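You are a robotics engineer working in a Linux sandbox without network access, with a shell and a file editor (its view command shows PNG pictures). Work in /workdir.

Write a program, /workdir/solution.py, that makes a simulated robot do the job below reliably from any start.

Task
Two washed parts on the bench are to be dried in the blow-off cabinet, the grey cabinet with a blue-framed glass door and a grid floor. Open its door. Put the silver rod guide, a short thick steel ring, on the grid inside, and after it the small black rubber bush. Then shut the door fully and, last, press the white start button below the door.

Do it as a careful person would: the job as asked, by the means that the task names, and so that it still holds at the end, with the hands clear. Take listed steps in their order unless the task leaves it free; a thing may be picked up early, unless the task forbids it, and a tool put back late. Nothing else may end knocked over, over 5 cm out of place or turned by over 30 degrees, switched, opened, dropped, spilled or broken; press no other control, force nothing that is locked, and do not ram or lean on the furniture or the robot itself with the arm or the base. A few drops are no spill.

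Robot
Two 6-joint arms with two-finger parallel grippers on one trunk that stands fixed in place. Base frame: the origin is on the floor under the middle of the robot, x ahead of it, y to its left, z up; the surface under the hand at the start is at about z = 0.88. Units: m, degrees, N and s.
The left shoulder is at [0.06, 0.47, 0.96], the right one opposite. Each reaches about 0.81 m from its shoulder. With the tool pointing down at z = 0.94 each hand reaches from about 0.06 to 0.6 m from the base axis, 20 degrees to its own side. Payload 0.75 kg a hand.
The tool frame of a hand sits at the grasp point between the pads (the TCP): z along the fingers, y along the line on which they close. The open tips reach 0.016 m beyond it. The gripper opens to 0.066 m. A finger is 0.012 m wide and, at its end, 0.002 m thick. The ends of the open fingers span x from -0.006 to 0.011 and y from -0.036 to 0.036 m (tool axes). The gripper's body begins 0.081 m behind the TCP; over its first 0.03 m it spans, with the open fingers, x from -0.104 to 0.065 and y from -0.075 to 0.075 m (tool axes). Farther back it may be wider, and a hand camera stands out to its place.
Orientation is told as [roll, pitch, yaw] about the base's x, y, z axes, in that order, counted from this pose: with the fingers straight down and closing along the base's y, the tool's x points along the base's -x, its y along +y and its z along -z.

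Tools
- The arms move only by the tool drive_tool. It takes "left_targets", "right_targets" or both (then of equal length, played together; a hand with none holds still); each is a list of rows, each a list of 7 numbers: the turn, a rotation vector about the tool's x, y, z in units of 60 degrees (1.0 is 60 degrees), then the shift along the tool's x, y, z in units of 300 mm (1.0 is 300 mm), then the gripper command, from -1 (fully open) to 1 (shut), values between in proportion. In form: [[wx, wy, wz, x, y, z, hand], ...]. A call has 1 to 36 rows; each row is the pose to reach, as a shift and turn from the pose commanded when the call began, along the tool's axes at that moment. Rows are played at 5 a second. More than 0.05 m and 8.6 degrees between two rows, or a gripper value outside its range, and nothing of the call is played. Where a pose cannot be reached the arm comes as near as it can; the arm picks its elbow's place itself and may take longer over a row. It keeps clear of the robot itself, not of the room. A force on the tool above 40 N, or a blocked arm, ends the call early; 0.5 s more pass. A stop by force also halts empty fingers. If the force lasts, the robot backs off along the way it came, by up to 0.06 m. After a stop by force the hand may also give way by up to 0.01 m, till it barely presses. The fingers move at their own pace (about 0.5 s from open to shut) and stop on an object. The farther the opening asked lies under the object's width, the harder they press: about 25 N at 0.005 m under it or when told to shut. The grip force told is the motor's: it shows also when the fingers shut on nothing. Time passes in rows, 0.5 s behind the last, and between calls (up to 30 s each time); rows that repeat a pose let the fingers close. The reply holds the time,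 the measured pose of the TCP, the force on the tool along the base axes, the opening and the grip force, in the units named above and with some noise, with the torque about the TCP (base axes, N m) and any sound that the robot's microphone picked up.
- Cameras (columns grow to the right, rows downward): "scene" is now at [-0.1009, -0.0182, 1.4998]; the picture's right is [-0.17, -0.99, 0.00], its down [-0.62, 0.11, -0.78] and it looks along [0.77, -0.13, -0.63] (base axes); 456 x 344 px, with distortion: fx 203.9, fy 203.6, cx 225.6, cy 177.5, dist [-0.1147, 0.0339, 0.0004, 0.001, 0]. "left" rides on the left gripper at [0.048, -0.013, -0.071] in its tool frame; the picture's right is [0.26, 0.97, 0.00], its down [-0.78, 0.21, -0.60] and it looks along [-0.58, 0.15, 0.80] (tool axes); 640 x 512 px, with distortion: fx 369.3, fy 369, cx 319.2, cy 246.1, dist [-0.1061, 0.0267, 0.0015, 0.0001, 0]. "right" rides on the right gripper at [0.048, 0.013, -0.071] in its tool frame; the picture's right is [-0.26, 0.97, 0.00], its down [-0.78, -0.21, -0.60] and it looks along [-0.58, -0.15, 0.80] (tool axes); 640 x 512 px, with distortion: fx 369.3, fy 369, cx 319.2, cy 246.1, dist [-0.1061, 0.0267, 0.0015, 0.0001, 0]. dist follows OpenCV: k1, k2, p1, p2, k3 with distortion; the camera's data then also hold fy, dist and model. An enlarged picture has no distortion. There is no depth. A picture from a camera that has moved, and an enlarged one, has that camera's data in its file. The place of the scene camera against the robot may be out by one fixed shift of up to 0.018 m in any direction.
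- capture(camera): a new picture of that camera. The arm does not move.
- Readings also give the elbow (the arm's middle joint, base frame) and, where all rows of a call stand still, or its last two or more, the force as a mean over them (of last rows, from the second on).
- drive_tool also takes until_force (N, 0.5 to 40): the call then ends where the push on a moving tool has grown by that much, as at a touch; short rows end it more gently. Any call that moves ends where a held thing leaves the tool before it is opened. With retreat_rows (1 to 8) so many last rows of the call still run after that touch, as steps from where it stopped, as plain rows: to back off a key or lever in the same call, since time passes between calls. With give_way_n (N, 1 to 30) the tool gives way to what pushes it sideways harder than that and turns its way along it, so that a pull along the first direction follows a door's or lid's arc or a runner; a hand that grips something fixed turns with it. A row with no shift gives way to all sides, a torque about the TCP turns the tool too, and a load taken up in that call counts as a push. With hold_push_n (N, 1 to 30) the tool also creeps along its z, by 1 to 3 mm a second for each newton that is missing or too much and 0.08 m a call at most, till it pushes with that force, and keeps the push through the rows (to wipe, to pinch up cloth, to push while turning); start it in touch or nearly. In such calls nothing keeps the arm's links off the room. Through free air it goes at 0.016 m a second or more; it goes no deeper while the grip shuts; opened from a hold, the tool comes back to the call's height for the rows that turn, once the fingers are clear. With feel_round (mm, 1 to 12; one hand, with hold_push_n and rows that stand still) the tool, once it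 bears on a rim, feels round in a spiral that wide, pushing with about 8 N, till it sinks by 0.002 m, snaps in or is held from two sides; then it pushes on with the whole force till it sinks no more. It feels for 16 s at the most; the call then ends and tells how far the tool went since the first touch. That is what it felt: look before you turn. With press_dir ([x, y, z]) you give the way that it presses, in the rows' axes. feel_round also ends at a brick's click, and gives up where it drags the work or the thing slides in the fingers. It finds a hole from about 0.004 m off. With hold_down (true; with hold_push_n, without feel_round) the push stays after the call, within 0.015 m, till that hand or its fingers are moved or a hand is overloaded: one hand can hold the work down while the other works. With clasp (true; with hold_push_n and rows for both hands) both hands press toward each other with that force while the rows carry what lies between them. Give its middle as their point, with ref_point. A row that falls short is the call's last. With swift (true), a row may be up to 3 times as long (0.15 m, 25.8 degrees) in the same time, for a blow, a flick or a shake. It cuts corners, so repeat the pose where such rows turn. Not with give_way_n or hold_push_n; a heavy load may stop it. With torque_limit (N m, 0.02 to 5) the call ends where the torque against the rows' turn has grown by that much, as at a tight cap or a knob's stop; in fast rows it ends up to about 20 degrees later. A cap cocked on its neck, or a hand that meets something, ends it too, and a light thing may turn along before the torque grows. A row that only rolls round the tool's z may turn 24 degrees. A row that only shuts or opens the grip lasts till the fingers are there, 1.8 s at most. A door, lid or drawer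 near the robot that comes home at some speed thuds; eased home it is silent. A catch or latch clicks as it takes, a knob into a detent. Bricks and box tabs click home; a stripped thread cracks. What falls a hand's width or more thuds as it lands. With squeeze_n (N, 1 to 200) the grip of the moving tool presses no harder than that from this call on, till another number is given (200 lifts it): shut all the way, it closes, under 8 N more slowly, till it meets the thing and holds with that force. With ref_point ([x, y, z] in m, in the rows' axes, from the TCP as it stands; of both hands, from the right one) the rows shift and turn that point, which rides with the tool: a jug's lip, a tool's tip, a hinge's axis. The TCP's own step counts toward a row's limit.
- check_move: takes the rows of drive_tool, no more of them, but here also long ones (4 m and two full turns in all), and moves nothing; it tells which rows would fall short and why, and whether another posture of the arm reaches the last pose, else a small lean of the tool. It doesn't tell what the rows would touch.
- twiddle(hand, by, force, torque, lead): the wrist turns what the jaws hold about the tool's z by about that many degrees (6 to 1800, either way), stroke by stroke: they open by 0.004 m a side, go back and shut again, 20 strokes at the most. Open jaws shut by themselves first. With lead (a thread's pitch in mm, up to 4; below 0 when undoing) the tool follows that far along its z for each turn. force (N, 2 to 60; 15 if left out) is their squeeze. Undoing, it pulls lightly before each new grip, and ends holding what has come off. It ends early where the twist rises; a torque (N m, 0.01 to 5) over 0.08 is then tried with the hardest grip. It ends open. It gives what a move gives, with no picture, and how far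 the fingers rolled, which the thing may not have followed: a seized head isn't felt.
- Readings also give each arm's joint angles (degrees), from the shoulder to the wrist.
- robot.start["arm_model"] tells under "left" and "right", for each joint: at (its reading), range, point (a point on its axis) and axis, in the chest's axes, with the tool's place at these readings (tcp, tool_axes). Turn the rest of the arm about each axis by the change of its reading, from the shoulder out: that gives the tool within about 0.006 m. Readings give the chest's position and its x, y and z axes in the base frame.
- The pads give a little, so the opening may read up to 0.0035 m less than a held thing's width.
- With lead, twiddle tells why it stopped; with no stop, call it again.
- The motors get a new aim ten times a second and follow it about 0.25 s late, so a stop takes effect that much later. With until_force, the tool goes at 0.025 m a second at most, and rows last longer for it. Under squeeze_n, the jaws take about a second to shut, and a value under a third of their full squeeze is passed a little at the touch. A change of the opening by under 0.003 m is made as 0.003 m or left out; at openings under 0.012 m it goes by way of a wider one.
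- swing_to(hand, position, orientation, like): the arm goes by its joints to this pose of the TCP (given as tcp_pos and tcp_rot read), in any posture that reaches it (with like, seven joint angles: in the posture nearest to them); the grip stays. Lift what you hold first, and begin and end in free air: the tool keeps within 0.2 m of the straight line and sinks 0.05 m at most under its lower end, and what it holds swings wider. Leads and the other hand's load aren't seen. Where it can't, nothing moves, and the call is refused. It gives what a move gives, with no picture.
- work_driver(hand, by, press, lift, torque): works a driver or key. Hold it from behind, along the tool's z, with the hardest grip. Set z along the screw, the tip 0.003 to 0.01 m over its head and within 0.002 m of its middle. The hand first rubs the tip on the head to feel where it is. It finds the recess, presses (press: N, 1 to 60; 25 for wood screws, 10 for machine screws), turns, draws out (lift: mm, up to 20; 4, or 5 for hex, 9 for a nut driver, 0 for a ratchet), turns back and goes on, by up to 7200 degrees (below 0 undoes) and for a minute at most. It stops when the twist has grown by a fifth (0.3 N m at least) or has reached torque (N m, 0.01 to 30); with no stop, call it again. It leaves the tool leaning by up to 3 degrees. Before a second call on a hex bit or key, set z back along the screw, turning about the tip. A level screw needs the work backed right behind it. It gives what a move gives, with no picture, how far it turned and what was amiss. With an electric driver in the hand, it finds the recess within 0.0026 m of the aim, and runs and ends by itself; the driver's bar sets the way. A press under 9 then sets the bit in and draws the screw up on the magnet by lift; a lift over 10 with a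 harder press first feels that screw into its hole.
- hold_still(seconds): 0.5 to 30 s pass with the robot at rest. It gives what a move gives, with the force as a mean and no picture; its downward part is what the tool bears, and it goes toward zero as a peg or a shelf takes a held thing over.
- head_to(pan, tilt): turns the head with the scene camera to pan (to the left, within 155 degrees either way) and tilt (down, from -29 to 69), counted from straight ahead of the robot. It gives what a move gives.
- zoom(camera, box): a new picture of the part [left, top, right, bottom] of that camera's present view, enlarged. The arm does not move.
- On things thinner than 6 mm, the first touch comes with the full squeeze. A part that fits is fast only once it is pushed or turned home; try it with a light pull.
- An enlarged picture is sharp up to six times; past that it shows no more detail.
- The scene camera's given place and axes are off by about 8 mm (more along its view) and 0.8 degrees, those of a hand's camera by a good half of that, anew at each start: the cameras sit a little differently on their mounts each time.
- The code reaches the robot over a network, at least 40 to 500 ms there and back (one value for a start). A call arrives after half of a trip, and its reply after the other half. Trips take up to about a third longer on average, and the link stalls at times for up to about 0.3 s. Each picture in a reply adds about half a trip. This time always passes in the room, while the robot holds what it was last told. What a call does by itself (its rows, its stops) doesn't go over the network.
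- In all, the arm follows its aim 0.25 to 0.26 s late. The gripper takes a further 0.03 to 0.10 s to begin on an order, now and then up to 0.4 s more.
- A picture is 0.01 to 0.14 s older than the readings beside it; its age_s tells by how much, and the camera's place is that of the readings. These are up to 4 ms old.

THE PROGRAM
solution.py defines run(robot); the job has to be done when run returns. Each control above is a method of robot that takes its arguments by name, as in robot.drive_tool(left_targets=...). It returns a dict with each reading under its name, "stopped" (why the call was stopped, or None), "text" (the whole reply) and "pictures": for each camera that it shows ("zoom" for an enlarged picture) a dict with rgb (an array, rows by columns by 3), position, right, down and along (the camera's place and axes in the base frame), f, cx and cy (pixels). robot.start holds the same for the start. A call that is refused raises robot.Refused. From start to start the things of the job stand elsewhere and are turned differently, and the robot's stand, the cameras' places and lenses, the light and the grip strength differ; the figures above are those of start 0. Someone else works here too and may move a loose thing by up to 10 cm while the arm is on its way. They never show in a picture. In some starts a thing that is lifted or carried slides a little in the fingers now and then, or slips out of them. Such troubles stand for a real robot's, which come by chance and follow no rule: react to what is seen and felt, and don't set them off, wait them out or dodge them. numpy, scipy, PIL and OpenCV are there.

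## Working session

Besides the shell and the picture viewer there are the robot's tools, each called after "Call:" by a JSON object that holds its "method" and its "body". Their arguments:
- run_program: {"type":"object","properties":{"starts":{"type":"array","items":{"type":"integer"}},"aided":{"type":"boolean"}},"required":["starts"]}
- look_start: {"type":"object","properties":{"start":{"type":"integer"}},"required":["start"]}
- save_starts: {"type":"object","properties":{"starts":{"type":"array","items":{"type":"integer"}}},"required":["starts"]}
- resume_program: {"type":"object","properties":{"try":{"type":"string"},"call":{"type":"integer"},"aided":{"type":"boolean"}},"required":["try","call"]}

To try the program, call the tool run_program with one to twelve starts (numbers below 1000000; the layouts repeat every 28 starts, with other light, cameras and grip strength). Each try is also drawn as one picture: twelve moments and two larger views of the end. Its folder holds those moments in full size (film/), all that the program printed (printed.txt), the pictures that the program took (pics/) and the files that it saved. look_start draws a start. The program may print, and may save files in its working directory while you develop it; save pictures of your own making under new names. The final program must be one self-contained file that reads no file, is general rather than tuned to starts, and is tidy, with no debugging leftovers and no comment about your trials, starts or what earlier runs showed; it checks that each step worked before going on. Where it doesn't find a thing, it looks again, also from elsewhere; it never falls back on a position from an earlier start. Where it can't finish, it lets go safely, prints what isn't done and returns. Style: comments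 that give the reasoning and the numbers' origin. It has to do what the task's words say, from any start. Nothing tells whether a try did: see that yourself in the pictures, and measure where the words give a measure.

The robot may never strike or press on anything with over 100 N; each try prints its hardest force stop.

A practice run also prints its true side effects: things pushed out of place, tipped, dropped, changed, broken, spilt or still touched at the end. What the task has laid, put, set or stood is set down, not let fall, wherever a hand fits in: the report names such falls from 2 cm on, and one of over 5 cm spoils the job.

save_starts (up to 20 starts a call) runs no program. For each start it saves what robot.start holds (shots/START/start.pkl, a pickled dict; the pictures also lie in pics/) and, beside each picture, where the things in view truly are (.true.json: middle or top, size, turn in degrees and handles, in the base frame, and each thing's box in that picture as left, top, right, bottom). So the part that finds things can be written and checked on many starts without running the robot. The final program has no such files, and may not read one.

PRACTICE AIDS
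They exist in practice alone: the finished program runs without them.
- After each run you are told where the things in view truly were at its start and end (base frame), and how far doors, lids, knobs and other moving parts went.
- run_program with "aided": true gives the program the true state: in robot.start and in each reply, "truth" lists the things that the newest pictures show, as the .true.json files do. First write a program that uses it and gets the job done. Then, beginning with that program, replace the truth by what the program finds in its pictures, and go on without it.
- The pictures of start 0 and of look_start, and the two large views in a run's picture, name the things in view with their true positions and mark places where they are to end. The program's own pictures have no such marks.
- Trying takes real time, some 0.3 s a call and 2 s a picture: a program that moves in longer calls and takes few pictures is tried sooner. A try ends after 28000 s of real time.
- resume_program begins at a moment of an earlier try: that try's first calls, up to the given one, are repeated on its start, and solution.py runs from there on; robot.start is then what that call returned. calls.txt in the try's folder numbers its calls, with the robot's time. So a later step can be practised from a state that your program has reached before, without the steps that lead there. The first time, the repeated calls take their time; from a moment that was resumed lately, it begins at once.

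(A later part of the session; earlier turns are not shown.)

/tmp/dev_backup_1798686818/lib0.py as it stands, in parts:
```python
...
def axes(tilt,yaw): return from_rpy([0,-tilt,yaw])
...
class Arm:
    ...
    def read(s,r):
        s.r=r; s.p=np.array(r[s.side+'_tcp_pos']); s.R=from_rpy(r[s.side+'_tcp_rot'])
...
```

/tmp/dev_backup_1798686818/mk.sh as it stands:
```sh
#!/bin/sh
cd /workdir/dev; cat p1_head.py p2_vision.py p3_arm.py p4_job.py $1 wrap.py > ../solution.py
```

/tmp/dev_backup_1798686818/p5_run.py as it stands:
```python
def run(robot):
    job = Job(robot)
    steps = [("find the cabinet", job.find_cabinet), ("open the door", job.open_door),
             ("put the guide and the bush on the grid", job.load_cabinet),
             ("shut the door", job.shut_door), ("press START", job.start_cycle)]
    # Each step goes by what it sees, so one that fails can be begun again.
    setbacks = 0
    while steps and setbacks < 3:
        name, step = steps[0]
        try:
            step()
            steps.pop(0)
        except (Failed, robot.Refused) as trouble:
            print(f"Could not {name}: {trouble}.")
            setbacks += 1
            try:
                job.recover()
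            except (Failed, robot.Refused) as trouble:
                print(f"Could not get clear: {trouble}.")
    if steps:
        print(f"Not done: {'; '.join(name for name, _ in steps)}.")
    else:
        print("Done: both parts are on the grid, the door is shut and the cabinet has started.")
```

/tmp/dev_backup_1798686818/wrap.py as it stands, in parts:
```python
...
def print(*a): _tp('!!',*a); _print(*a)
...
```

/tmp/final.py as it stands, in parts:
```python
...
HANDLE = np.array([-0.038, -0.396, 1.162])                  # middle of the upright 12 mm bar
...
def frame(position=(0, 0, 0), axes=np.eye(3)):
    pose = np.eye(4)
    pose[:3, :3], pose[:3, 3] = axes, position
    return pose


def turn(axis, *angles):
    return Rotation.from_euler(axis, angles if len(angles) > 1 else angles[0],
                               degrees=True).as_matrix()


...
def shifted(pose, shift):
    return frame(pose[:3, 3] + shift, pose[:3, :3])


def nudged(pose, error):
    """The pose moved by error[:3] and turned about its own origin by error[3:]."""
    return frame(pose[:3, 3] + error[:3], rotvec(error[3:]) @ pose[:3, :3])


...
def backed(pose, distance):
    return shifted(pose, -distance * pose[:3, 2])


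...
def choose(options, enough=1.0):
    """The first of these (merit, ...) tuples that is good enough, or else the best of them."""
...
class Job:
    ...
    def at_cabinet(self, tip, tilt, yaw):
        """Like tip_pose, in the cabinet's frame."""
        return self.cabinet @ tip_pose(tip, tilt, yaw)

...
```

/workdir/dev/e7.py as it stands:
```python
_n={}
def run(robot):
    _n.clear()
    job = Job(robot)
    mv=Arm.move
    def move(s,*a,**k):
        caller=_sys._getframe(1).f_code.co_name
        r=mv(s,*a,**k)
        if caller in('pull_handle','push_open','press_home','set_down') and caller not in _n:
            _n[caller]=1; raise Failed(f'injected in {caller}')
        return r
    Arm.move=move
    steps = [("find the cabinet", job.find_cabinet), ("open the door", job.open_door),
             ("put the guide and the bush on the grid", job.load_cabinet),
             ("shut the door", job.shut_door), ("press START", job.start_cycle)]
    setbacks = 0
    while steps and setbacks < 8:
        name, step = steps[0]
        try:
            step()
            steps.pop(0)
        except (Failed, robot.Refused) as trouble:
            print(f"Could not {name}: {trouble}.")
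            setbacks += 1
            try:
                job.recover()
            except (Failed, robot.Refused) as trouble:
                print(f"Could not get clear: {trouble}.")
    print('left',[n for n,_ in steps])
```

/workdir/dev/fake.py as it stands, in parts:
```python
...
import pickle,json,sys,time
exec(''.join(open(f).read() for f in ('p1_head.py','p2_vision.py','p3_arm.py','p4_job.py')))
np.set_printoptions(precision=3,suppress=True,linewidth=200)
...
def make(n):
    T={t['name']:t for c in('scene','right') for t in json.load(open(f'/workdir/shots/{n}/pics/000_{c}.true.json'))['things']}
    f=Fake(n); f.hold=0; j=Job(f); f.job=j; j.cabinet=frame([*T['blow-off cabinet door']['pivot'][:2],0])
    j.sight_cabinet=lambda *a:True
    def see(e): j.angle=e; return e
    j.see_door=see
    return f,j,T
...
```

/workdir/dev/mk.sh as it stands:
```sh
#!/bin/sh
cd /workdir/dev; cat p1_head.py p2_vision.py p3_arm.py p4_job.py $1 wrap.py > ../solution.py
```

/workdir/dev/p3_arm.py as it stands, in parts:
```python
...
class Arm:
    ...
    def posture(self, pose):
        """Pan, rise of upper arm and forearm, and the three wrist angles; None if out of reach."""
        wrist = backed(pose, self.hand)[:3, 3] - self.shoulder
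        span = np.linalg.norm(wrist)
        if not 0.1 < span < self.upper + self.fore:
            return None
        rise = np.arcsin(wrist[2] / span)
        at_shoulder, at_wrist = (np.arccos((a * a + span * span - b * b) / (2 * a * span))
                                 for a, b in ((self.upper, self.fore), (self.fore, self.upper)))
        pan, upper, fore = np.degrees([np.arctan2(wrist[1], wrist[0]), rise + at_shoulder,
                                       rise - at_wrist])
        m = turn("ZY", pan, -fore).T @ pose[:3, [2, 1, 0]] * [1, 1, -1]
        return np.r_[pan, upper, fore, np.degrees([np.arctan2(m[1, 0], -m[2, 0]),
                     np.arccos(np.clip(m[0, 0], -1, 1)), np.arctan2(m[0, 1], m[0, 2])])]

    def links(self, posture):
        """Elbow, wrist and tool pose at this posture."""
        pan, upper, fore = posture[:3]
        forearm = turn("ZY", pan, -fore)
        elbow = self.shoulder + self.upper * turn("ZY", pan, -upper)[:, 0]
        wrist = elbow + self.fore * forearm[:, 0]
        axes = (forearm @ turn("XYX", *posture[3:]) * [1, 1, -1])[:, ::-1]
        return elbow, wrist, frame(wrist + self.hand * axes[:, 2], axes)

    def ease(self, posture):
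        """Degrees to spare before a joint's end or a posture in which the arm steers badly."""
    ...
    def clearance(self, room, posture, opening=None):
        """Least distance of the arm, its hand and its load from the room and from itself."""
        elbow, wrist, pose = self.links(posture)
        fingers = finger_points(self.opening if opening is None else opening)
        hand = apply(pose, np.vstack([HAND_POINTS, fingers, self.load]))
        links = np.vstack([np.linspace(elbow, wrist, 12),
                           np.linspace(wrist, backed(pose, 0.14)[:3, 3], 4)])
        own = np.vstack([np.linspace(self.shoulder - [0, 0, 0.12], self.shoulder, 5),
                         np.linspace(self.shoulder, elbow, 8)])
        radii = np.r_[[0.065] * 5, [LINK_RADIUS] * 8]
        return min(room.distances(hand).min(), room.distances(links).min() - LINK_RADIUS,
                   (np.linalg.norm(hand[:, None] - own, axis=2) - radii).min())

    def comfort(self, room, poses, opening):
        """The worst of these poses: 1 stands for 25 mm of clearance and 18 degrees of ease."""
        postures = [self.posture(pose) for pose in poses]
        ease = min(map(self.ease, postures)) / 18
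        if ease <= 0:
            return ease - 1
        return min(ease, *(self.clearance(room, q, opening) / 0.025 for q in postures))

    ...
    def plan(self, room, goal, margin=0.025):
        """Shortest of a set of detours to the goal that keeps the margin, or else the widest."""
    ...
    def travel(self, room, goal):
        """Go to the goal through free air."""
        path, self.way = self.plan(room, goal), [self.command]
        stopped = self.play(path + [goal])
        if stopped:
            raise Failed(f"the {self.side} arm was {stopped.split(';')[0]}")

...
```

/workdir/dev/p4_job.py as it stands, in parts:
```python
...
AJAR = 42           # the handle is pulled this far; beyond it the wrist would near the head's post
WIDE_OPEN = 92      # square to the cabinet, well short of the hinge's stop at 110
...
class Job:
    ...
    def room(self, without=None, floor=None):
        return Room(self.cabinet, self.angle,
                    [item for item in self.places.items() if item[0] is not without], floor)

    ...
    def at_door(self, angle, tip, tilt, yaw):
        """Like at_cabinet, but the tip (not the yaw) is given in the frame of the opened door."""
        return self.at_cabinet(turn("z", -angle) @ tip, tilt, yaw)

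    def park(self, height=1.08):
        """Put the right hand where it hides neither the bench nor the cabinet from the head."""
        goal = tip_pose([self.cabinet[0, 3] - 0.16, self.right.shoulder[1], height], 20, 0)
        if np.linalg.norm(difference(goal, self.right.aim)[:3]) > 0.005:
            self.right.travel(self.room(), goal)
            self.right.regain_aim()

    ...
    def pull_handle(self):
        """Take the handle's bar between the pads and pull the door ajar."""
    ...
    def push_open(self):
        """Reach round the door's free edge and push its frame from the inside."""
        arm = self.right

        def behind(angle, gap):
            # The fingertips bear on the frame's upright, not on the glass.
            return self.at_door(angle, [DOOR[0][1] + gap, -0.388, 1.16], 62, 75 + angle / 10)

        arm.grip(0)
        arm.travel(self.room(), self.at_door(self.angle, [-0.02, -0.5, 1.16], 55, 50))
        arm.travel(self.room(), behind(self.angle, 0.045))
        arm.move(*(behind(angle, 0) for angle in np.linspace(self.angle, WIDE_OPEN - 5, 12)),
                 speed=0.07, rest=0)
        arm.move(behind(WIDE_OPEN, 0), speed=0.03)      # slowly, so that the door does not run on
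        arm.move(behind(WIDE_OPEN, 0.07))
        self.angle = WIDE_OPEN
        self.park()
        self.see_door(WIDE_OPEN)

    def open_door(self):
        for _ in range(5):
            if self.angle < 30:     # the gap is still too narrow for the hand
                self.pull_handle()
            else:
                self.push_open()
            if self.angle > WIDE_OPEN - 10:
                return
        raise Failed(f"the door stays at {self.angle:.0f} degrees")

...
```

Call:
{"method": "run_program", "body": {"starts": [6,1], "aided": true}}

```text
start 6: the program ran to its end; ended at 110 s after 64 calls; force stops 0; side effects: none; picture: runs/014_start6/film.png
truly, at the start (base frame, m): blow-off cabinet door middle [0.433, -0.102, 1.162], turned to 0.0 degrees (shut 0.0, open 110.0); wet rod guide middle [0.323, -0.377, 0.891], turned -138.0 degrees; test bush middle [0.293, -0.309, 0.895], turned -166.0 degrees; blow-off cabinet start button middle [0.418, -0.055, 0.915], slid to -0.0 (shut 0.0, open 0.004); salt test coupon middle [0.395, 0.39, 0.921], turned -90.0 degrees; salt spray chamber start button middle [0.32, 0.435, 0.83], slid to -0.0 (shut 0.0, open 0.004); venting drill guard door middle [0.434, -0.698, 1.264], turned to 0.0 degrees (shut 0.0, open 110.0); salt spray chamber stop button middle [0.32, 0.345, 0.83], slid to -0.0 (shut 0.0, open 0.004); venting drill start button middle [0.418, -0.655, 0.915], slid to -0.0 (shut 0.0, open 0.004); blow-off cabinet stop button middle [0.418, -0.145, 0.915], slid to -0.0 (shut 0.0, open 0.004); venting drill stop button middle [0.418, -0.745, 0.915], slid to -0.0 (shut 0.0, open 0.004)
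truly, at the end (base frame, m): blow-off cabinet door middle [0.215, 0.093, 1.162], turned to 88.1 degrees (shut 0.0, open 110.0); wet rod guide middle [0.323, -0.377, 0.891], turned -138.0 degrees; blow-off cabinet grid top [0.585, -0.1, 1.012], turned -90.0 degrees; test bush middle [0.293, -0.309, 0.895], turned -166.0 degrees; blow-off cabinet start button middle [0.418, -0.055, 0.915], slid to -0.0 (shut 0.0, open 0.004); salt test coupon middle [0.395, 0.39, 0.921], turned -90.0 degrees; venting drill start button middle [0.418, -0.655, 0.915], slid to -0.0 (shut 0.0, open 0.004); venting drill guard door middle [0.434, -0.698, 1.264], turned to 0.0 degrees (shut 0.0, open 110.0); salt spray chamber start button middle [0.32, 0.435, 0.83], slid to -0.0 (shut 0.0, open 0.004); salt spray chamber stop button middle [0.32, 0.345, 0.83], slid to -0.0 (shut 0.0, open 0.004); venting drill stop button middle [0.418, -0.745, 0.915], slid to -0.0 (shut 0.0, open 0.004); venting drill drill middle [0.595, -0.722, 1.08], turned to -0.0 degrees (shut 0.0, open 360.0); blow-off cabinet stop button middle [0.418, -0.145, 0.915], slid to -0.0 (shut 0.0, open 0.004); air bench nuts drawer middle [0.476, -0.545, 0.747], slid to 0.0 (shut 0.0, open 0.352)
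truly, parts that move: blow-off cabinet door turns from 0 (shut) to 110 (open) degrees: 0 at the start, 0 to 88.1 on the way, 88.1 at the end; blow-off cabinet start button slides from 0 (shut) to 4 (open) mm: -0 at the start, -0 to -0 on the way, -0 at the end; salt spray chamber start button slides from 0 (shut) to 4 (open) mm: -0 at the start, -0 to -0 on the way, -0 at the end; venting drill guard door turns from 0 (shut) to 110 (open) degrees: 0 at the start, 0 to 0 on the way, 0 at the end; salt spray chamber stop button slides from 0 (shut) to 4 (open) mm: -0 at the start, -0 to -0 on the way, -0 at the end; venting drill start button slides from 0 (shut) to 4 (open) mm: -0 at the start, -0 to -0 on the way, -0 at the end; blow-off cabinet stop button slides from 0 (shut) to 4 (open) mm: -0 at the start, -0 to -0 on the way, -0 at the end; venting drill stop button slides from 0 (shut) to 4 (open) mm: -0 at the start, -0 to -0 on the way, -0 at the end
Could not open the door: injected in pull_handle.
Could not open the door: injected in push_open.
Could not open the door: the right hand cannot reach [-0.086  0.124  1.171].
Could not open the door: the right hand cannot reach [-0.086  0.124  1.171].
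Could not open the door: the right hand cannot reach [-0.086  0.124  1.171].
Could not open the door: the right hand cannot reach [-0.086  0.124  1.171].
Could not open the door: the right hand cannot reach [-0.086  0.124  1.171].
Could not open the door: the right hand cannot reach [-0.086  0.124  1.171].
left ['open the door', 'put the guide and the bush on the grid', 'shut the door', 'press START']

start 1: the program ran to its end; ended at 112 s after 64 calls; force stops 0; side effects: none; picture: runs/014_start1/film.png
truly, at the start (base frame, m): blow-off cabinet door middle [0.483, -0.052, 1.162], turned to 0.0 degrees (shut 0.0, open 110.0); wet rod guide middle [0.437, -0.415, 0.891], turned 132.0 degrees; blow-off cabinet grid top [0.635, -0.05, 1.012], turned -90.0 degrees; test bush middle [0.484, -0.305, 0.895], turned 36.0 degrees; venting drill guard door middle [0.484, -0.648, 1.264], turned to 0.0 degrees (shut 0.0, open 110.0); salt test coupon middle [0.445, 0.44, 0.921], turned -90.0 degrees; venting drill start button middle [0.468, -0.605, 0.915], slid to -0.0 (shut 0.0, open 0.004); salt spray chamber start button middle [0.37, 0.485, 0.83], slid to -0.0 (shut 0.0, open 0.004); salt spray chamber stop button middle [0.37, 0.395, 0.83], slid to -0.0 (shut 0.0, open 0.004); venting drill drill middle [0.645, -0.672, 1.08], turned to -0.0 degrees (shut 0.0, open 360.0)
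truly, at the end (base frame, m): blow-off cabinet door middle [0.265, 0.144, 1.162], turned to 88.5 degrees (shut 0.0, open 110.0); wet rod guide middle [0.437, -0.415, 0.891], turned 132.0 degrees; blow-off cabinet grid top [0.635, -0.05, 1.012], turned -90.0 degrees; test bush middle [0.484, -0.305, 0.895], turned 36.0 degrees; blow-off cabinet start button middle [0.468, -0.005, 0.915], slid to -0.0 (shut 0.0, open 0.004); venting drill start button middle [0.468, -0.605, 0.915], slid to -0.0 (shut 0.0, open 0.004); salt test coupon middle [0.445, 0.44, 0.921], turned -90.0 degrees; venting drill guard door middle [0.484, -0.648, 1.264], turned to 0.0 degrees (shut 0.0, open 110.0); venting drill stop button middle [0.468, -0.695, 0.915], slid to -0.0 (shut 0.0, open 0.004); salt spray chamber start button middle [0.37, 0.485, 0.83], slid to -0.0 (shut 0.0, open 0.004); salt spray chamber stop button middle [0.37, 0.395, 0.83], slid to -0.0 (shut 0.0, open 0.004); venting drill drill middle [0.645, -0.672, 1.08], turned to -0.0 degrees (shut 0.0, open 360.0); air bench nuts drawer middle [0.526, -0.495, 0.747], slid to 0.0 (shut 0.0, open 0.352); blow-off cabinet stop button middle [0.468, -0.095, 0.915], slid to -0.0 (shut 0.0, open 0.004)
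truly, parts that move: blow-off cabinet door turns from 0 (shut) to 110 (open) degrees: 0 at the start, 0 to 88.5 on the way, 88.5 at the end; venting drill guard door turns from 0 (shut) to 110 (open) degrees: 0 at the start, 0 to 0 on the way, 0 at the end; venting drill start button slides from 0 (shut) to 4 (open) mm: -0 at the start, -0 to -0 on the way, -0 at the end; salt spray chamber start button slides from 0 (shut) to 4 (open) mm: -0 at the start, -0 to -0 on the way, -0 at the end; salt spray chamber stop button slides from 0 (shut) to 4 (open) mm: -0 at the start, -0 to -0 on the way, -0 at the end; venting drill drill turns from 0 (shut) to 360 (open) degrees: -0 at the start, -0 to -0 on the way, -0 at the end; blow-off cabinet start button slides from 0 (shut) to 4 (open) mm: -0 at the start, -0 to -0 on the way, -0 at the end; blow-off cabinet stop button slides from 0 (shut) to 4 (open) mm: -0 at the start, -0 to -0 on the way, -0 at the end
Could not open the door: injected in pull_handle.
Could not open the door: injected in push_open.
Could not open the door: the right hand cannot reach [-0.029  0.163  1.171].
Could not open the door: the right hand cannot reach [-0.029  0.163  1.171].
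Could not open the door: the right hand cannot reach [-0.029  0.163  1.171].
Could not open the door: the right hand cannot reach [-0.029  0.163  1.171].
Could not open the door: the right hand cannot reach [-0.029  0.163  1.171].
Could not open the door: the right hand cannot reach [-0.029  0.163  1.171].
left ['open the door', 'put the guide and the bush on the grid', 'shut the door', 'press START']
```

```bash
cd /workdir/dev && python3 - <<'EOF'
s=open('p4_job.py').read()
def rep(a,b):
    global s
    assert s.count(a)==1,(a,s.count(a)); s=s.replace(a,b)
rep('''        for _ in range(5):
            if self.angle < 30:     # the gap is still too narrow for the hand
                self.pull_handle()
            else:
                self.push_open()
            if self.angle > WIDE_OPEN - 10:
                return
        raise''','''        for _ in range(6):
            if self.angle > WIDE_OPEN - 10:
                return
            if self.angle < 30:     # the gap is still too narrow for the hand
                self.pull_handle()
            else:
                self.push_open()
        raise''')
rep('''        arm.travel(self.room(), self.at_door(self.angle, [-0.02, -0.5, 1.16], 55, 50))
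''','''        if self.angle < AJAR + 10:      # coming from the handle, it passes 80 mm beside the edge
            arm.travel(self.room(), self.at_door(self.angle, [-0.02, -0.5, 1.16], 55, 50))
''')
open('p4_job.py','w').write(s)
EOF
cat > t34.py <<'EOF'
exec(open('fake.py').read().split("if __name__")[0])
for n in (0,1,3,6,7,17):
    out=[]
    for step,angles in (('pull_handle',(5,15,29)),('push_open',(30,51,60,70,81)),('swing_back',(41,55,70,100,110)),('press_home',(2,10,30,40))):
        for a in angles:
            f,j,T=make(n); j.right.move(shifted(j.right.aim,[-0.06,0,0])); j.park(); f.stats={}; j.angle=a; f.hold=.012*(step=='pull_handle')
            try:
                getattr(j,step)(); e=min(v[0] for v in f.stats.values()); c=min(v[1] for v in f.stats.values())
                if e<8 or c<.015: out.append(f'{step}{a}: e{e:.0f} c{c*1000:.0f}')
            except (Failed,AssertionError) as t: out.append(f'{step}{a}: {t}')
    print(n,out)
EOF
time python3 t34.py
```

```text
0 ['push_open30: e-1 c31', 'press_home40: e7 c28']
1 ['press_home40: e26 c10']
3 ['press_home30: e25 c15']
6 ['push_open30: e-7 c32', 'push_open51: e6 c27', 'press_home40: e6 c25']
7 ['push_open30: e-3 c30', 'push_open51: e6 c26', 'press_home40: e7 c28']
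17 ['push_open30: e7 c35', 'press_home30: e7 c32', 'press_home40: e18 c7']
real	0m35.730s
user	0m35.829s
sys	0m0.084s
```

```bash
cd /workdir/dev && python3 - <<'EOF'
s=open('p4_job.py').read()
s=s.replace("if self.angle < 30:     # the gap is still too narrow for the hand","if self.angle < AJAR - 6:       # the gap is still too narrow for the hand")
open('p4_job.py','w').write(s)
EOF
sed -i "s/('pull_handle',(5,15,29)),('push_open',(30,51,60,70,81)),('swing_back',(41,55,70,100,110)),('press_home',(2,10,30,40))/('pull_handle',(0,35)),('push_open',(36,39,42,45))/" t34.py; python3 t34.py; ./mk.sh e7.py
```

```text
0 ['pull_handle35: e6 c16', 'push_open36: e-13 c14', 'push_open39: e-5 c31', 'push_open42: e3 c32']
1 []
3 []
6 ['push_open39: e6 c35']
7 ['pull_handle35: e7 c27', 'push_open36: e0 c36', 'push_open39: e7 c39']
17 ['push_open42: e7 c40', 'push_open45: e7 c37']
```

Call:
{"method": "run_program", "body": {"starts": [6,1], "aided": true}}

```text
start 6: the program ran to its end; ended at 290 s after 147 calls; force stops 0; side effects: none; picture: runs/015_start6/film.png
truly, at the start (base frame, m): blow-off cabinet door middle [0.433, -0.102, 1.162], turned to 0.0 degrees (shut 0.0, open 110.0); wet rod guide middle [0.323, -0.377, 0.891], turned -138.0 degrees; test bush middle [0.293, -0.309, 0.895], turned -166.0 degrees; blow-off cabinet start button middle [0.418, -0.055, 0.915], slid to -0.0 (shut 0.0, open 0.004); salt test coupon middle [0.395, 0.39, 0.921], turned -90.0 degrees; salt spray chamber start button middle [0.32, 0.435, 0.83], slid to -0.0 (shut 0.0, open 0.004); venting drill guard door middle [0.434, -0.698, 1.264], turned to 0.0 degrees (shut 0.0, open 110.0); salt spray chamber stop button middle [0.32, 0.345, 0.83], slid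 to -0.0 (shut 0.0, open 0.004); venting drill start button middle [0.418, -0.655, 0.915], slid to -0.0 (shut 0.0, open 0.004); blow-off cabinet stop button middle [0.418, -0.145, 0.915], slid to -0.0 (shut 0.0, open 0.004); venting drill stop button middle [0.418, -0.745, 0.915], slid to -0.0 (shut 0.0, open 0.004)
truly, at the end (base frame, m): blow-off cabinet door middle [0.433, -0.102, 1.162], turned to -0.0 degrees (shut 0.0, open 110.0); wet rod guide middle [0.526, -0.078, 1.023], turned -170.0 degrees; test bush middle [0.525, -0.16, 1.027], turned -140.0 degrees; blow-off cabinet start button middle [0.418, -0.055, 0.915], slid to -0.0 (shut 0.0, open 0.004); salt test coupon middle [0.395, 0.39, 0.921], turned -90.0 degrees; venting drill start button middle [0.418, -0.655, 0.915], slid to -0.0 (shut 0.0, open 0.004); venting drill guard door middle [0.434, -0.698, 1.264], turned to 0.0 degrees (shut 0.0, open 110.0); salt spray chamber start button middle [0.32, 0.435, 0.83], slid to -0.0 (shut 0.0, open 0.004); salt spray chamber stop button middle [0.32, 0.345, 0.83], slid to -0.0 (shut 0.0, open 0.004); venting drill stop button middle [0.418, -0.745, 0.915], slid to -0.0 (shut 0.0, open 0.004); blow-off cabinet stop button middle [0.418, -0.145, 0.915], slid to -0.0 (shut 0.0, open 0.004); venting drill drill middle [0.595, -0.722, 1.08], turned to -0.0 degrees (shut 0.0, open 360.0); air bench nuts drawer middle [0.476, -0.545, 0.747], slid to 0.0 (shut 0.0, open 0.352)
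truly, parts that move: blow-off cabinet door turns from 0 (shut) to 110 (open) degrees: 0 at the start, 0 to 88.1 on the way, -0 at the end; blow-off cabinet start button slides from 0 (shut) to 4 (open) mm: -0 at the start, -0 to 4 on the way, -0 at the end; salt spray chamber start button slides from 0 (shut) to 4 (open) mm: -0 at the start, -0 to -0 on the way, -0 at the end; venting drill guard door turns from 0 (shut) to 110 (open) degrees: 0 at the start, 0 to 0 on the way, 0 at the end; salt spray chamber stop button slides from 0 (shut) to 4 (open) mm: -0 at the start, -0 to -0 on the way, -0 at the end; venting drill start button slides from 0 (shut) to 4 (open) mm: -0 at the start, -0 to -0 on the way, -0 at the end; blow-off cabinet stop button slides from 0 (shut) to 4 (open) mm: -0 at the start, -0 to -0 on the way, -0 at the end; venting drill stop button slides from 0 (shut) to 4 (open) mm: -0 at the start, -0 to -0 on the way, -0 at the end
Could not open the door: injected in pull_handle.
Could not open the door: injected in push_open.
Trying again: injected in set_down.
Could not shut the door: injected in press_home.
left []

start 1: the program ran to its end; ended at 280 s after 145 calls; force stops 0; side effects: none; picture: runs/015_start1/film.png
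truly, at the start (base frame, m): blow-off cabinet door middle [0.483, -0.052, 1.162], turned to 0.0 degrees (shut 0.0, open 110.0); wet rod guide middle [0.437, -0.415, 0.891], turned 132.0 degrees; blow-off cabinet grid top [0.635, -0.05, 1.012], turned -90.0 degrees; test bush middle [0.484, -0.305, 0.895], turned 36.0 degrees; venting drill guard door middle [0.484, -0.648, 1.264], turned to 0.0 degrees (shut 0.0, open 110.0); salt test coupon middle [0.445, 0.44, 0.921], turned -90.0 degrees; venting drill start button middle [0.468, -0.605, 0.915], slid to -0.0 (shut 0.0, open 0.004); salt spray chamber start button middle [0.37, 0.485, 0.83], slid to -0.0 (shut 0.0, open 0.004); salt spray chamber stop button middle [0.37, 0.395, 0.83], slid to -0.0 (shut 0.0, open 0.004); venting drill drill middle [0.645, -0.672, 1.08], turned to -0.0 degrees (shut 0.0, open 360.0)
truly, at the end (base frame, m): blow-off cabinet door middle [0.483, -0.052, 1.162], turned to -0.0 degrees (shut 0.0, open 110.0); wet rod guide middle [0.554, -0.056, 1.023], turned -177.0 degrees; test bush middle [0.561, -0.123, 1.027], turned 25.0 degrees; blow-off cabinet start button middle [0.468, -0.005, 0.915], slid to -0.0 (shut 0.0, open 0.004); salt test coupon middle [0.445, 0.44, 0.921], turned -90.0 degrees; venting drill start button middle [0.468, -0.605, 0.915], slid to -0.0 (shut 0.0, open 0.004); venting drill guard door middle [0.484, -0.648, 1.264], turned to 0.0 degrees (shut 0.0, open 110.0); venting drill stop button middle [0.468, -0.695, 0.915], slid to -0.0 (shut 0.0, open 0.004); salt spray chamber start button middle [0.37, 0.485, 0.83], slid to -0.0 (shut 0.0, open 0.004); salt spray chamber stop button middle [0.37, 0.395, 0.83], slid to -0.0 (shut 0.0, open 0.004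); venting drill drill middle [0.645, -0.672, 1.08], turned to -0.0 degrees (shut 0.0, open 360.0); air bench nuts drawer middle [0.526, -0.495, 0.747], slid to 0.0 (shut 0.0, open 0.352); venting drill drill slide middle [0.645, -0.754, 1.077], slid to 0.0 (shut 0.0, open 0.036); blow-off cabinet stop button middle [0.468, -0.095, 0.915], slid to -0.0 (shut 0.0, open 0.004)
truly, parts that move: blow-off cabinet door turns from 0 (shut) to 110 (open) degrees: 0 at the start, 0 to 89.1 on the way, -0 at the end; venting drill guard door turns from 0 (shut) to 110 (open) degrees: 0 at the start, 0 to 0 on the way, 0 at the end; venting drill start button slides from 0 (shut) to 4 (open) mm: -0 at the start, -0 to -0 on the way, -0 at the end; salt spray chamber start button slides from 0 (shut) to 4 (open) mm: -0 at the start, -0 to -0 on the way, -0 at the end; salt spray chamber stop button slides from 0 (shut) to 4 (open) mm: -0 at the start, -0 to -0 on the way, -0 at the end; venting drill drill turns from 0 (shut) to 360 (open) degrees: -0 at the start, -0 to -0 on the way, -0 at the end; blow-off cabinet start button slides from 0 (shut) to 4 (open) mm: -0 at the start, -0 to 4 on the way, -0 at the end; blow-off cabinet stop button slides from 0 (shut) to 4 (open) mm: -0 at the start, -0 to -0 on the way, -0 at the end
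Could not open the door: injected in pull_handle.
Could not open the door: injected in push_open.
Trying again: injected in set_down.
Could not shut the door: injected in press_home.
left []
```

```bash
cd /workdir/dev && python3 - <<'EOF'
s=open('p3_arm.py').read()
def rep(a,b):
    global s
    assert s.count(a)==1,(a,s.count(a)); s=s.replace(a,b)
rep('''        wrist = backed(pose, self.hand)[:3, 3] - self.shoulder
''','''        pose = nudged(pose, -self.error)
        wrist = backed(pose, self.hand)[:3, 3] - self.shoulder
''')
rep('''        """Elbow, wrist and tool pose at this posture."""
''','''        """Elbow, wrist and true tool pose at this posture."""
''')
rep('''        return elbow, wrist, frame(wrist + self.hand * axes[:, 2], axes)
''','''        return elbow, wrist, nudged(frame(wrist + self.hand * axes[:, 2], axes), self.error)
''')
rep('''        links = np.vstack([np.linspace(elbow, wrist, 12),
                           np.linspace(wrist, backed(pose, 0.14)[:3, 3], 4)])
        own = np.vstack([np.linspace(self.shoulder - [0, 0, 0.12], self.shoulder, 5),
                         np.linspace(self.shoulder, elbow, 8)])
''','''        links = np.vstack([np.linspace(elbow, wrist, 12) + self.error[:3],
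                           np.linspace(wrist + self.error[:3], backed(pose, 0.14)[:3, 3], 4)])
        own = np.vstack([np.linspace(self.shoulder - [0, 0, 0.12], self.shoulder, 5),
                         np.linspace(self.shoulder, elbow, 8)]) + self.error[:3]
''')
open('p3_arm.py','w').write(s)
EOF
cat > t35.py <<'EOF'
exec(open('fake.py').read().split("if __name__")[0])
J=[make(n)[1] for n in (0,1,3,6,7,17)]
res=[]
for x,r,z,tilt,yaw in itertools.product((-0.02,0.0),(0.48,0.5),(1.16,),(25,35,45,55),(10,30,50,70)):
    worst=9; we=99
    for j in J:
        for a in (36,41,46):
            j.angle=a; room=j.room()
            for e in ((0.02,0.02),(-0.02,0.02),(0.02,-0.02),(-0.02,-0.02)):
                j.right.error[:2]=e; q=j.right.posture(j.at_door(a,[x,-r,z],tilt,yaw)); we=min(we,j.right.ease(q))
            j.right.error[:2]=0; worst=min(worst,j.right.clearance(room,q,0))
    res.append((round(we),round(worst*1000),x,r,z,tilt,yaw))
for r in sorted(res)[::-1][:16]: print(r)
print([r for r in res if r[2:]==(-0.02,0.5,1.16,55,50)])
EOF
python3 t35.py
```

```text
(14, -6, -0.02, 0.48, 1.16, 25, 10)
(14, -7, 0.0, 0.48, 1.16, 25, 10)
(12, 9, -0.02, 0.48, 1.16, 35, 10)
(12, -3, 0.0, 0.48, 1.16, 35, 10)
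(12, -7, -0.02, 0.48, 1.16, 25, 30)
(11, -1, -0.02, 0.5, 1.16, 25, 10)
(11, -4, 0.0, 0.5, 1.16, 25, 10)
(10, 33, -0.02, 0.48, 1.16, 45, 10)
(10, 20, 0.0, 0.48, 1.16, 45, 10)
(10, 0, -0.02, 0.48, 1.16, 25, 70)
(10, -6, 0.0, 0.48, 1.16, 25, 30)
(9, -6, 0.0, 0.48, 1.16, 25, 70)
(8, 22, -0.02, 0.5, 1.16, 35, 10)
(8, 17, 0.0, 0.5, 1.16, 35, 10)
(8, -6, 0.0, 0.48, 1.16, 25, 50)
(7, -6, -0.02, 0.48, 1.16, 25, 50)
[(-38, 53, -0.02, 0.5, 1.16, 55, 50)]
```

```bash
cd /workdir/dev && cat > t36.py <<'EOF'
exec(open('fake.py').read().split("if __name__")[0])
def trial(j,a,e,strategy):
    arm=j.right; arm.error[:]=0; arm.error[:2]=e; j.angle=a; room=j.room(); arm.opening=0
    yaw=20-.25*42; start=backed(j.at_cabinet(turn('z',-42)@HANDLE+.014*turn('z',yaw)[:,0],62,yaw),.07)
    goal=j.at_door(a,[.015+.045,-0.388,1.16],62,75+a/10)
    vias={'none':lambda:[], 'fixed':lambda:[j.at_door(a,[-0.02,-0.48,1.16],45,10)],
      'choose':lambda:[choose((arm.comfort(room,[v],0),v) for t,y in ((55,50),(45,30),(45,70),(45,10)) for v in [j.at_door(a,[-0.02,-0.49,1.16],t,y)])[1]]}[strategy]()
    arm.command=nudged(start,-arm.error); P=[]
    for g in vias+[goal]:
        P+=arm.plan(room,g); arm.command=nudged(g,-arm.error)
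    Q=[arm.posture(p) for p in P]
    return min(map(arm.ease,Q)),min(arm.clearance(room,q) for q in Q),len(Q)
for n in (0,1,3,6,7,17):
    j=make(n)[1]
    for st in ('none','fixed','choose'):
        R=[]; bad=0; t=time.time()
        for a in (37,42,45):
            for e in ((0.015,0.015),(-0.015,0.015),(0.015,-0.015),(-0.015,-0.015)):
                try: R.append(trial(j,a,e,st))
                except Failed: bad+=1
        R=np.array(R); print(n,st,'fail',bad,'ease',R[:,0].min().round(),np.median(R[:,0]).round(),'clear',R[:,1].min().round(3),'rows',R[:,2].mean().round(),f'{(time.time()-t)/12:.1f}s') if len(R) else print(n,st,'all fail')
EOF
time python3 t36.py
```

```text
0 none fail 1 ease 8.0 11.0 clear 0.008 rows 62.0 2.1s
0 fixed fail 0 ease 8.0 10.0 clear 0.018 rows 58.0 1.2s
0 choose fail 0 ease 6.0 10.0 clear 0.025 rows 46.0 0.3s
1 none fail 0 ease 6.0 14.0 clear 0.026 rows 44.0 1.8s
1 fixed fail 0 ease 5.0 14.0 clear 0.025 rows 33.0 0.5s
1 choose fail 0 ease 11.0 21.0 clear 0.034 rows 29.0 0.1s
3 none fail 0 ease 14.0 20.0 clear 0.028 rows 42.0 1.2s
3 fixed fail 0 ease 9.0 14.0 clear 0.026 rows 30.0 0.6s
3 choose fail 0 ease 14.0 21.0 clear 0.034 rows 26.0 0.2s
6 none fail 0 ease 6.0 12.0 clear 0.02 rows 53.0 1.2s
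6 fixed fail 0 ease 6.0 11.0 clear 0.02 rows 56.0 1.2s
6 choose fail 0 ease 6.0 10.0 clear 0.027 rows 38.0 0.2s
7 none fail 0 ease 6.0 12.0 clear 0.027 rows 50.0 2.1s
7 fixed fail 0 ease 5.0 8.0 clear 0.026 rows 42.0 0.9s
7 choose fail 0 ease 7.0 16.0 clear 0.029 rows 34.0 0.2s
17 none fail 0 ease 6.0 11.0 clear 0.03 rows 46.0 1.3s
17 fixed fail 0 ease 6.0 9.0 clear 0.025 rows 39.0 1.1s
17 choose fail 0 ease 6.0 11.0 clear 0.032 rows 28.0 0.2s
real	3m16.008s
user	3m14.367s
sys	0m0.064s
```

```bash
cd /workdir/dev && python3 - <<'EOF'
s=open('p4_job.py').read()
def rep(a,b):
    global s
    assert s.count(a)==1,(a,s.count(a)); s=s.replace(a,b)
rep('''        if self.angle < AJAR + 10:      # coming from the handle, it passes 80 mm beside the edge
            arm.travel(self.room(), self.at_door(self.angle, [-0.02, -0.5, 1.16], 55, 50))
''','''        if self.angle < AJAR + 10:
            # Coming from the handle, the hand passes 70 mm beside the edge. That is nearly above
            # its shoulder, so it leans whichever way keeps the wrist off the pan axis.
            vias = (self.at_door(self.angle, [-0.02, -0.49, 1.16], tilt, yaw)
                    for tilt, yaw in ((55, 50), (45, 30), (45, 70), (45, 10)))
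            _, via = choose((arm.comfort(self.room(), [via], 0), via) for via in vias)
            arm.travel(self.room(), via)
''')
open('p4_job.py','w').write(s)
EOF
python3 fake2.py 2>&1 | grep -v "^start.*[0-9]$" | cut -c1-200; ./mk.sh p5_run.py
```

```text
   move<settle:730 ease 8 clear 1 rows 28 [ 21.  72. -41.   0.   8.  -0.]
   grip<pick:744 ease 8 clear 1 rows 6 [ 21.  72. -41.   0.   8.  -0.]
   move<place:726 ease 20 clear 0.017 rows 49 [39. 49.  4. -0. 49.  0.]
   move<place:726 ease 20 clear 0.017 rows 49 [39. 49.  4. -0. 49.  0.]
   move<place:726 ease 20 clear 0.017 rows 49 [39. 49.  4. -0. 49.  0.]
   travel<place:806 ease 26 clear 0.018 rows 23 [ 60.  89. -36. -64.  54. 109.]
   move<place:726 ease 20 clear 0.017 rows 49 [39. 49.  4. -0. 49.  0.]
   move<place:726 ease 20 clear 0.017 rows 49 [39. 49.  4. -0. 49.  0.]
   move<place:726 ease 20 clear 0.017 rows 49 [39. 49.  4. -0. 49.  0.]
   travel<place:806 ease 17 clear 0.016 rows 42 [ 24. 104. -30. -43.  23.  57.]
   move<place:726 ease 20 clear 0.017 rows 49 [39. 49.  4. -0. 49.  0.]
   move<place:726 ease 19 clear 0.017 rows 49 [ 39.  51.   7. -16.  63.  28.]
```

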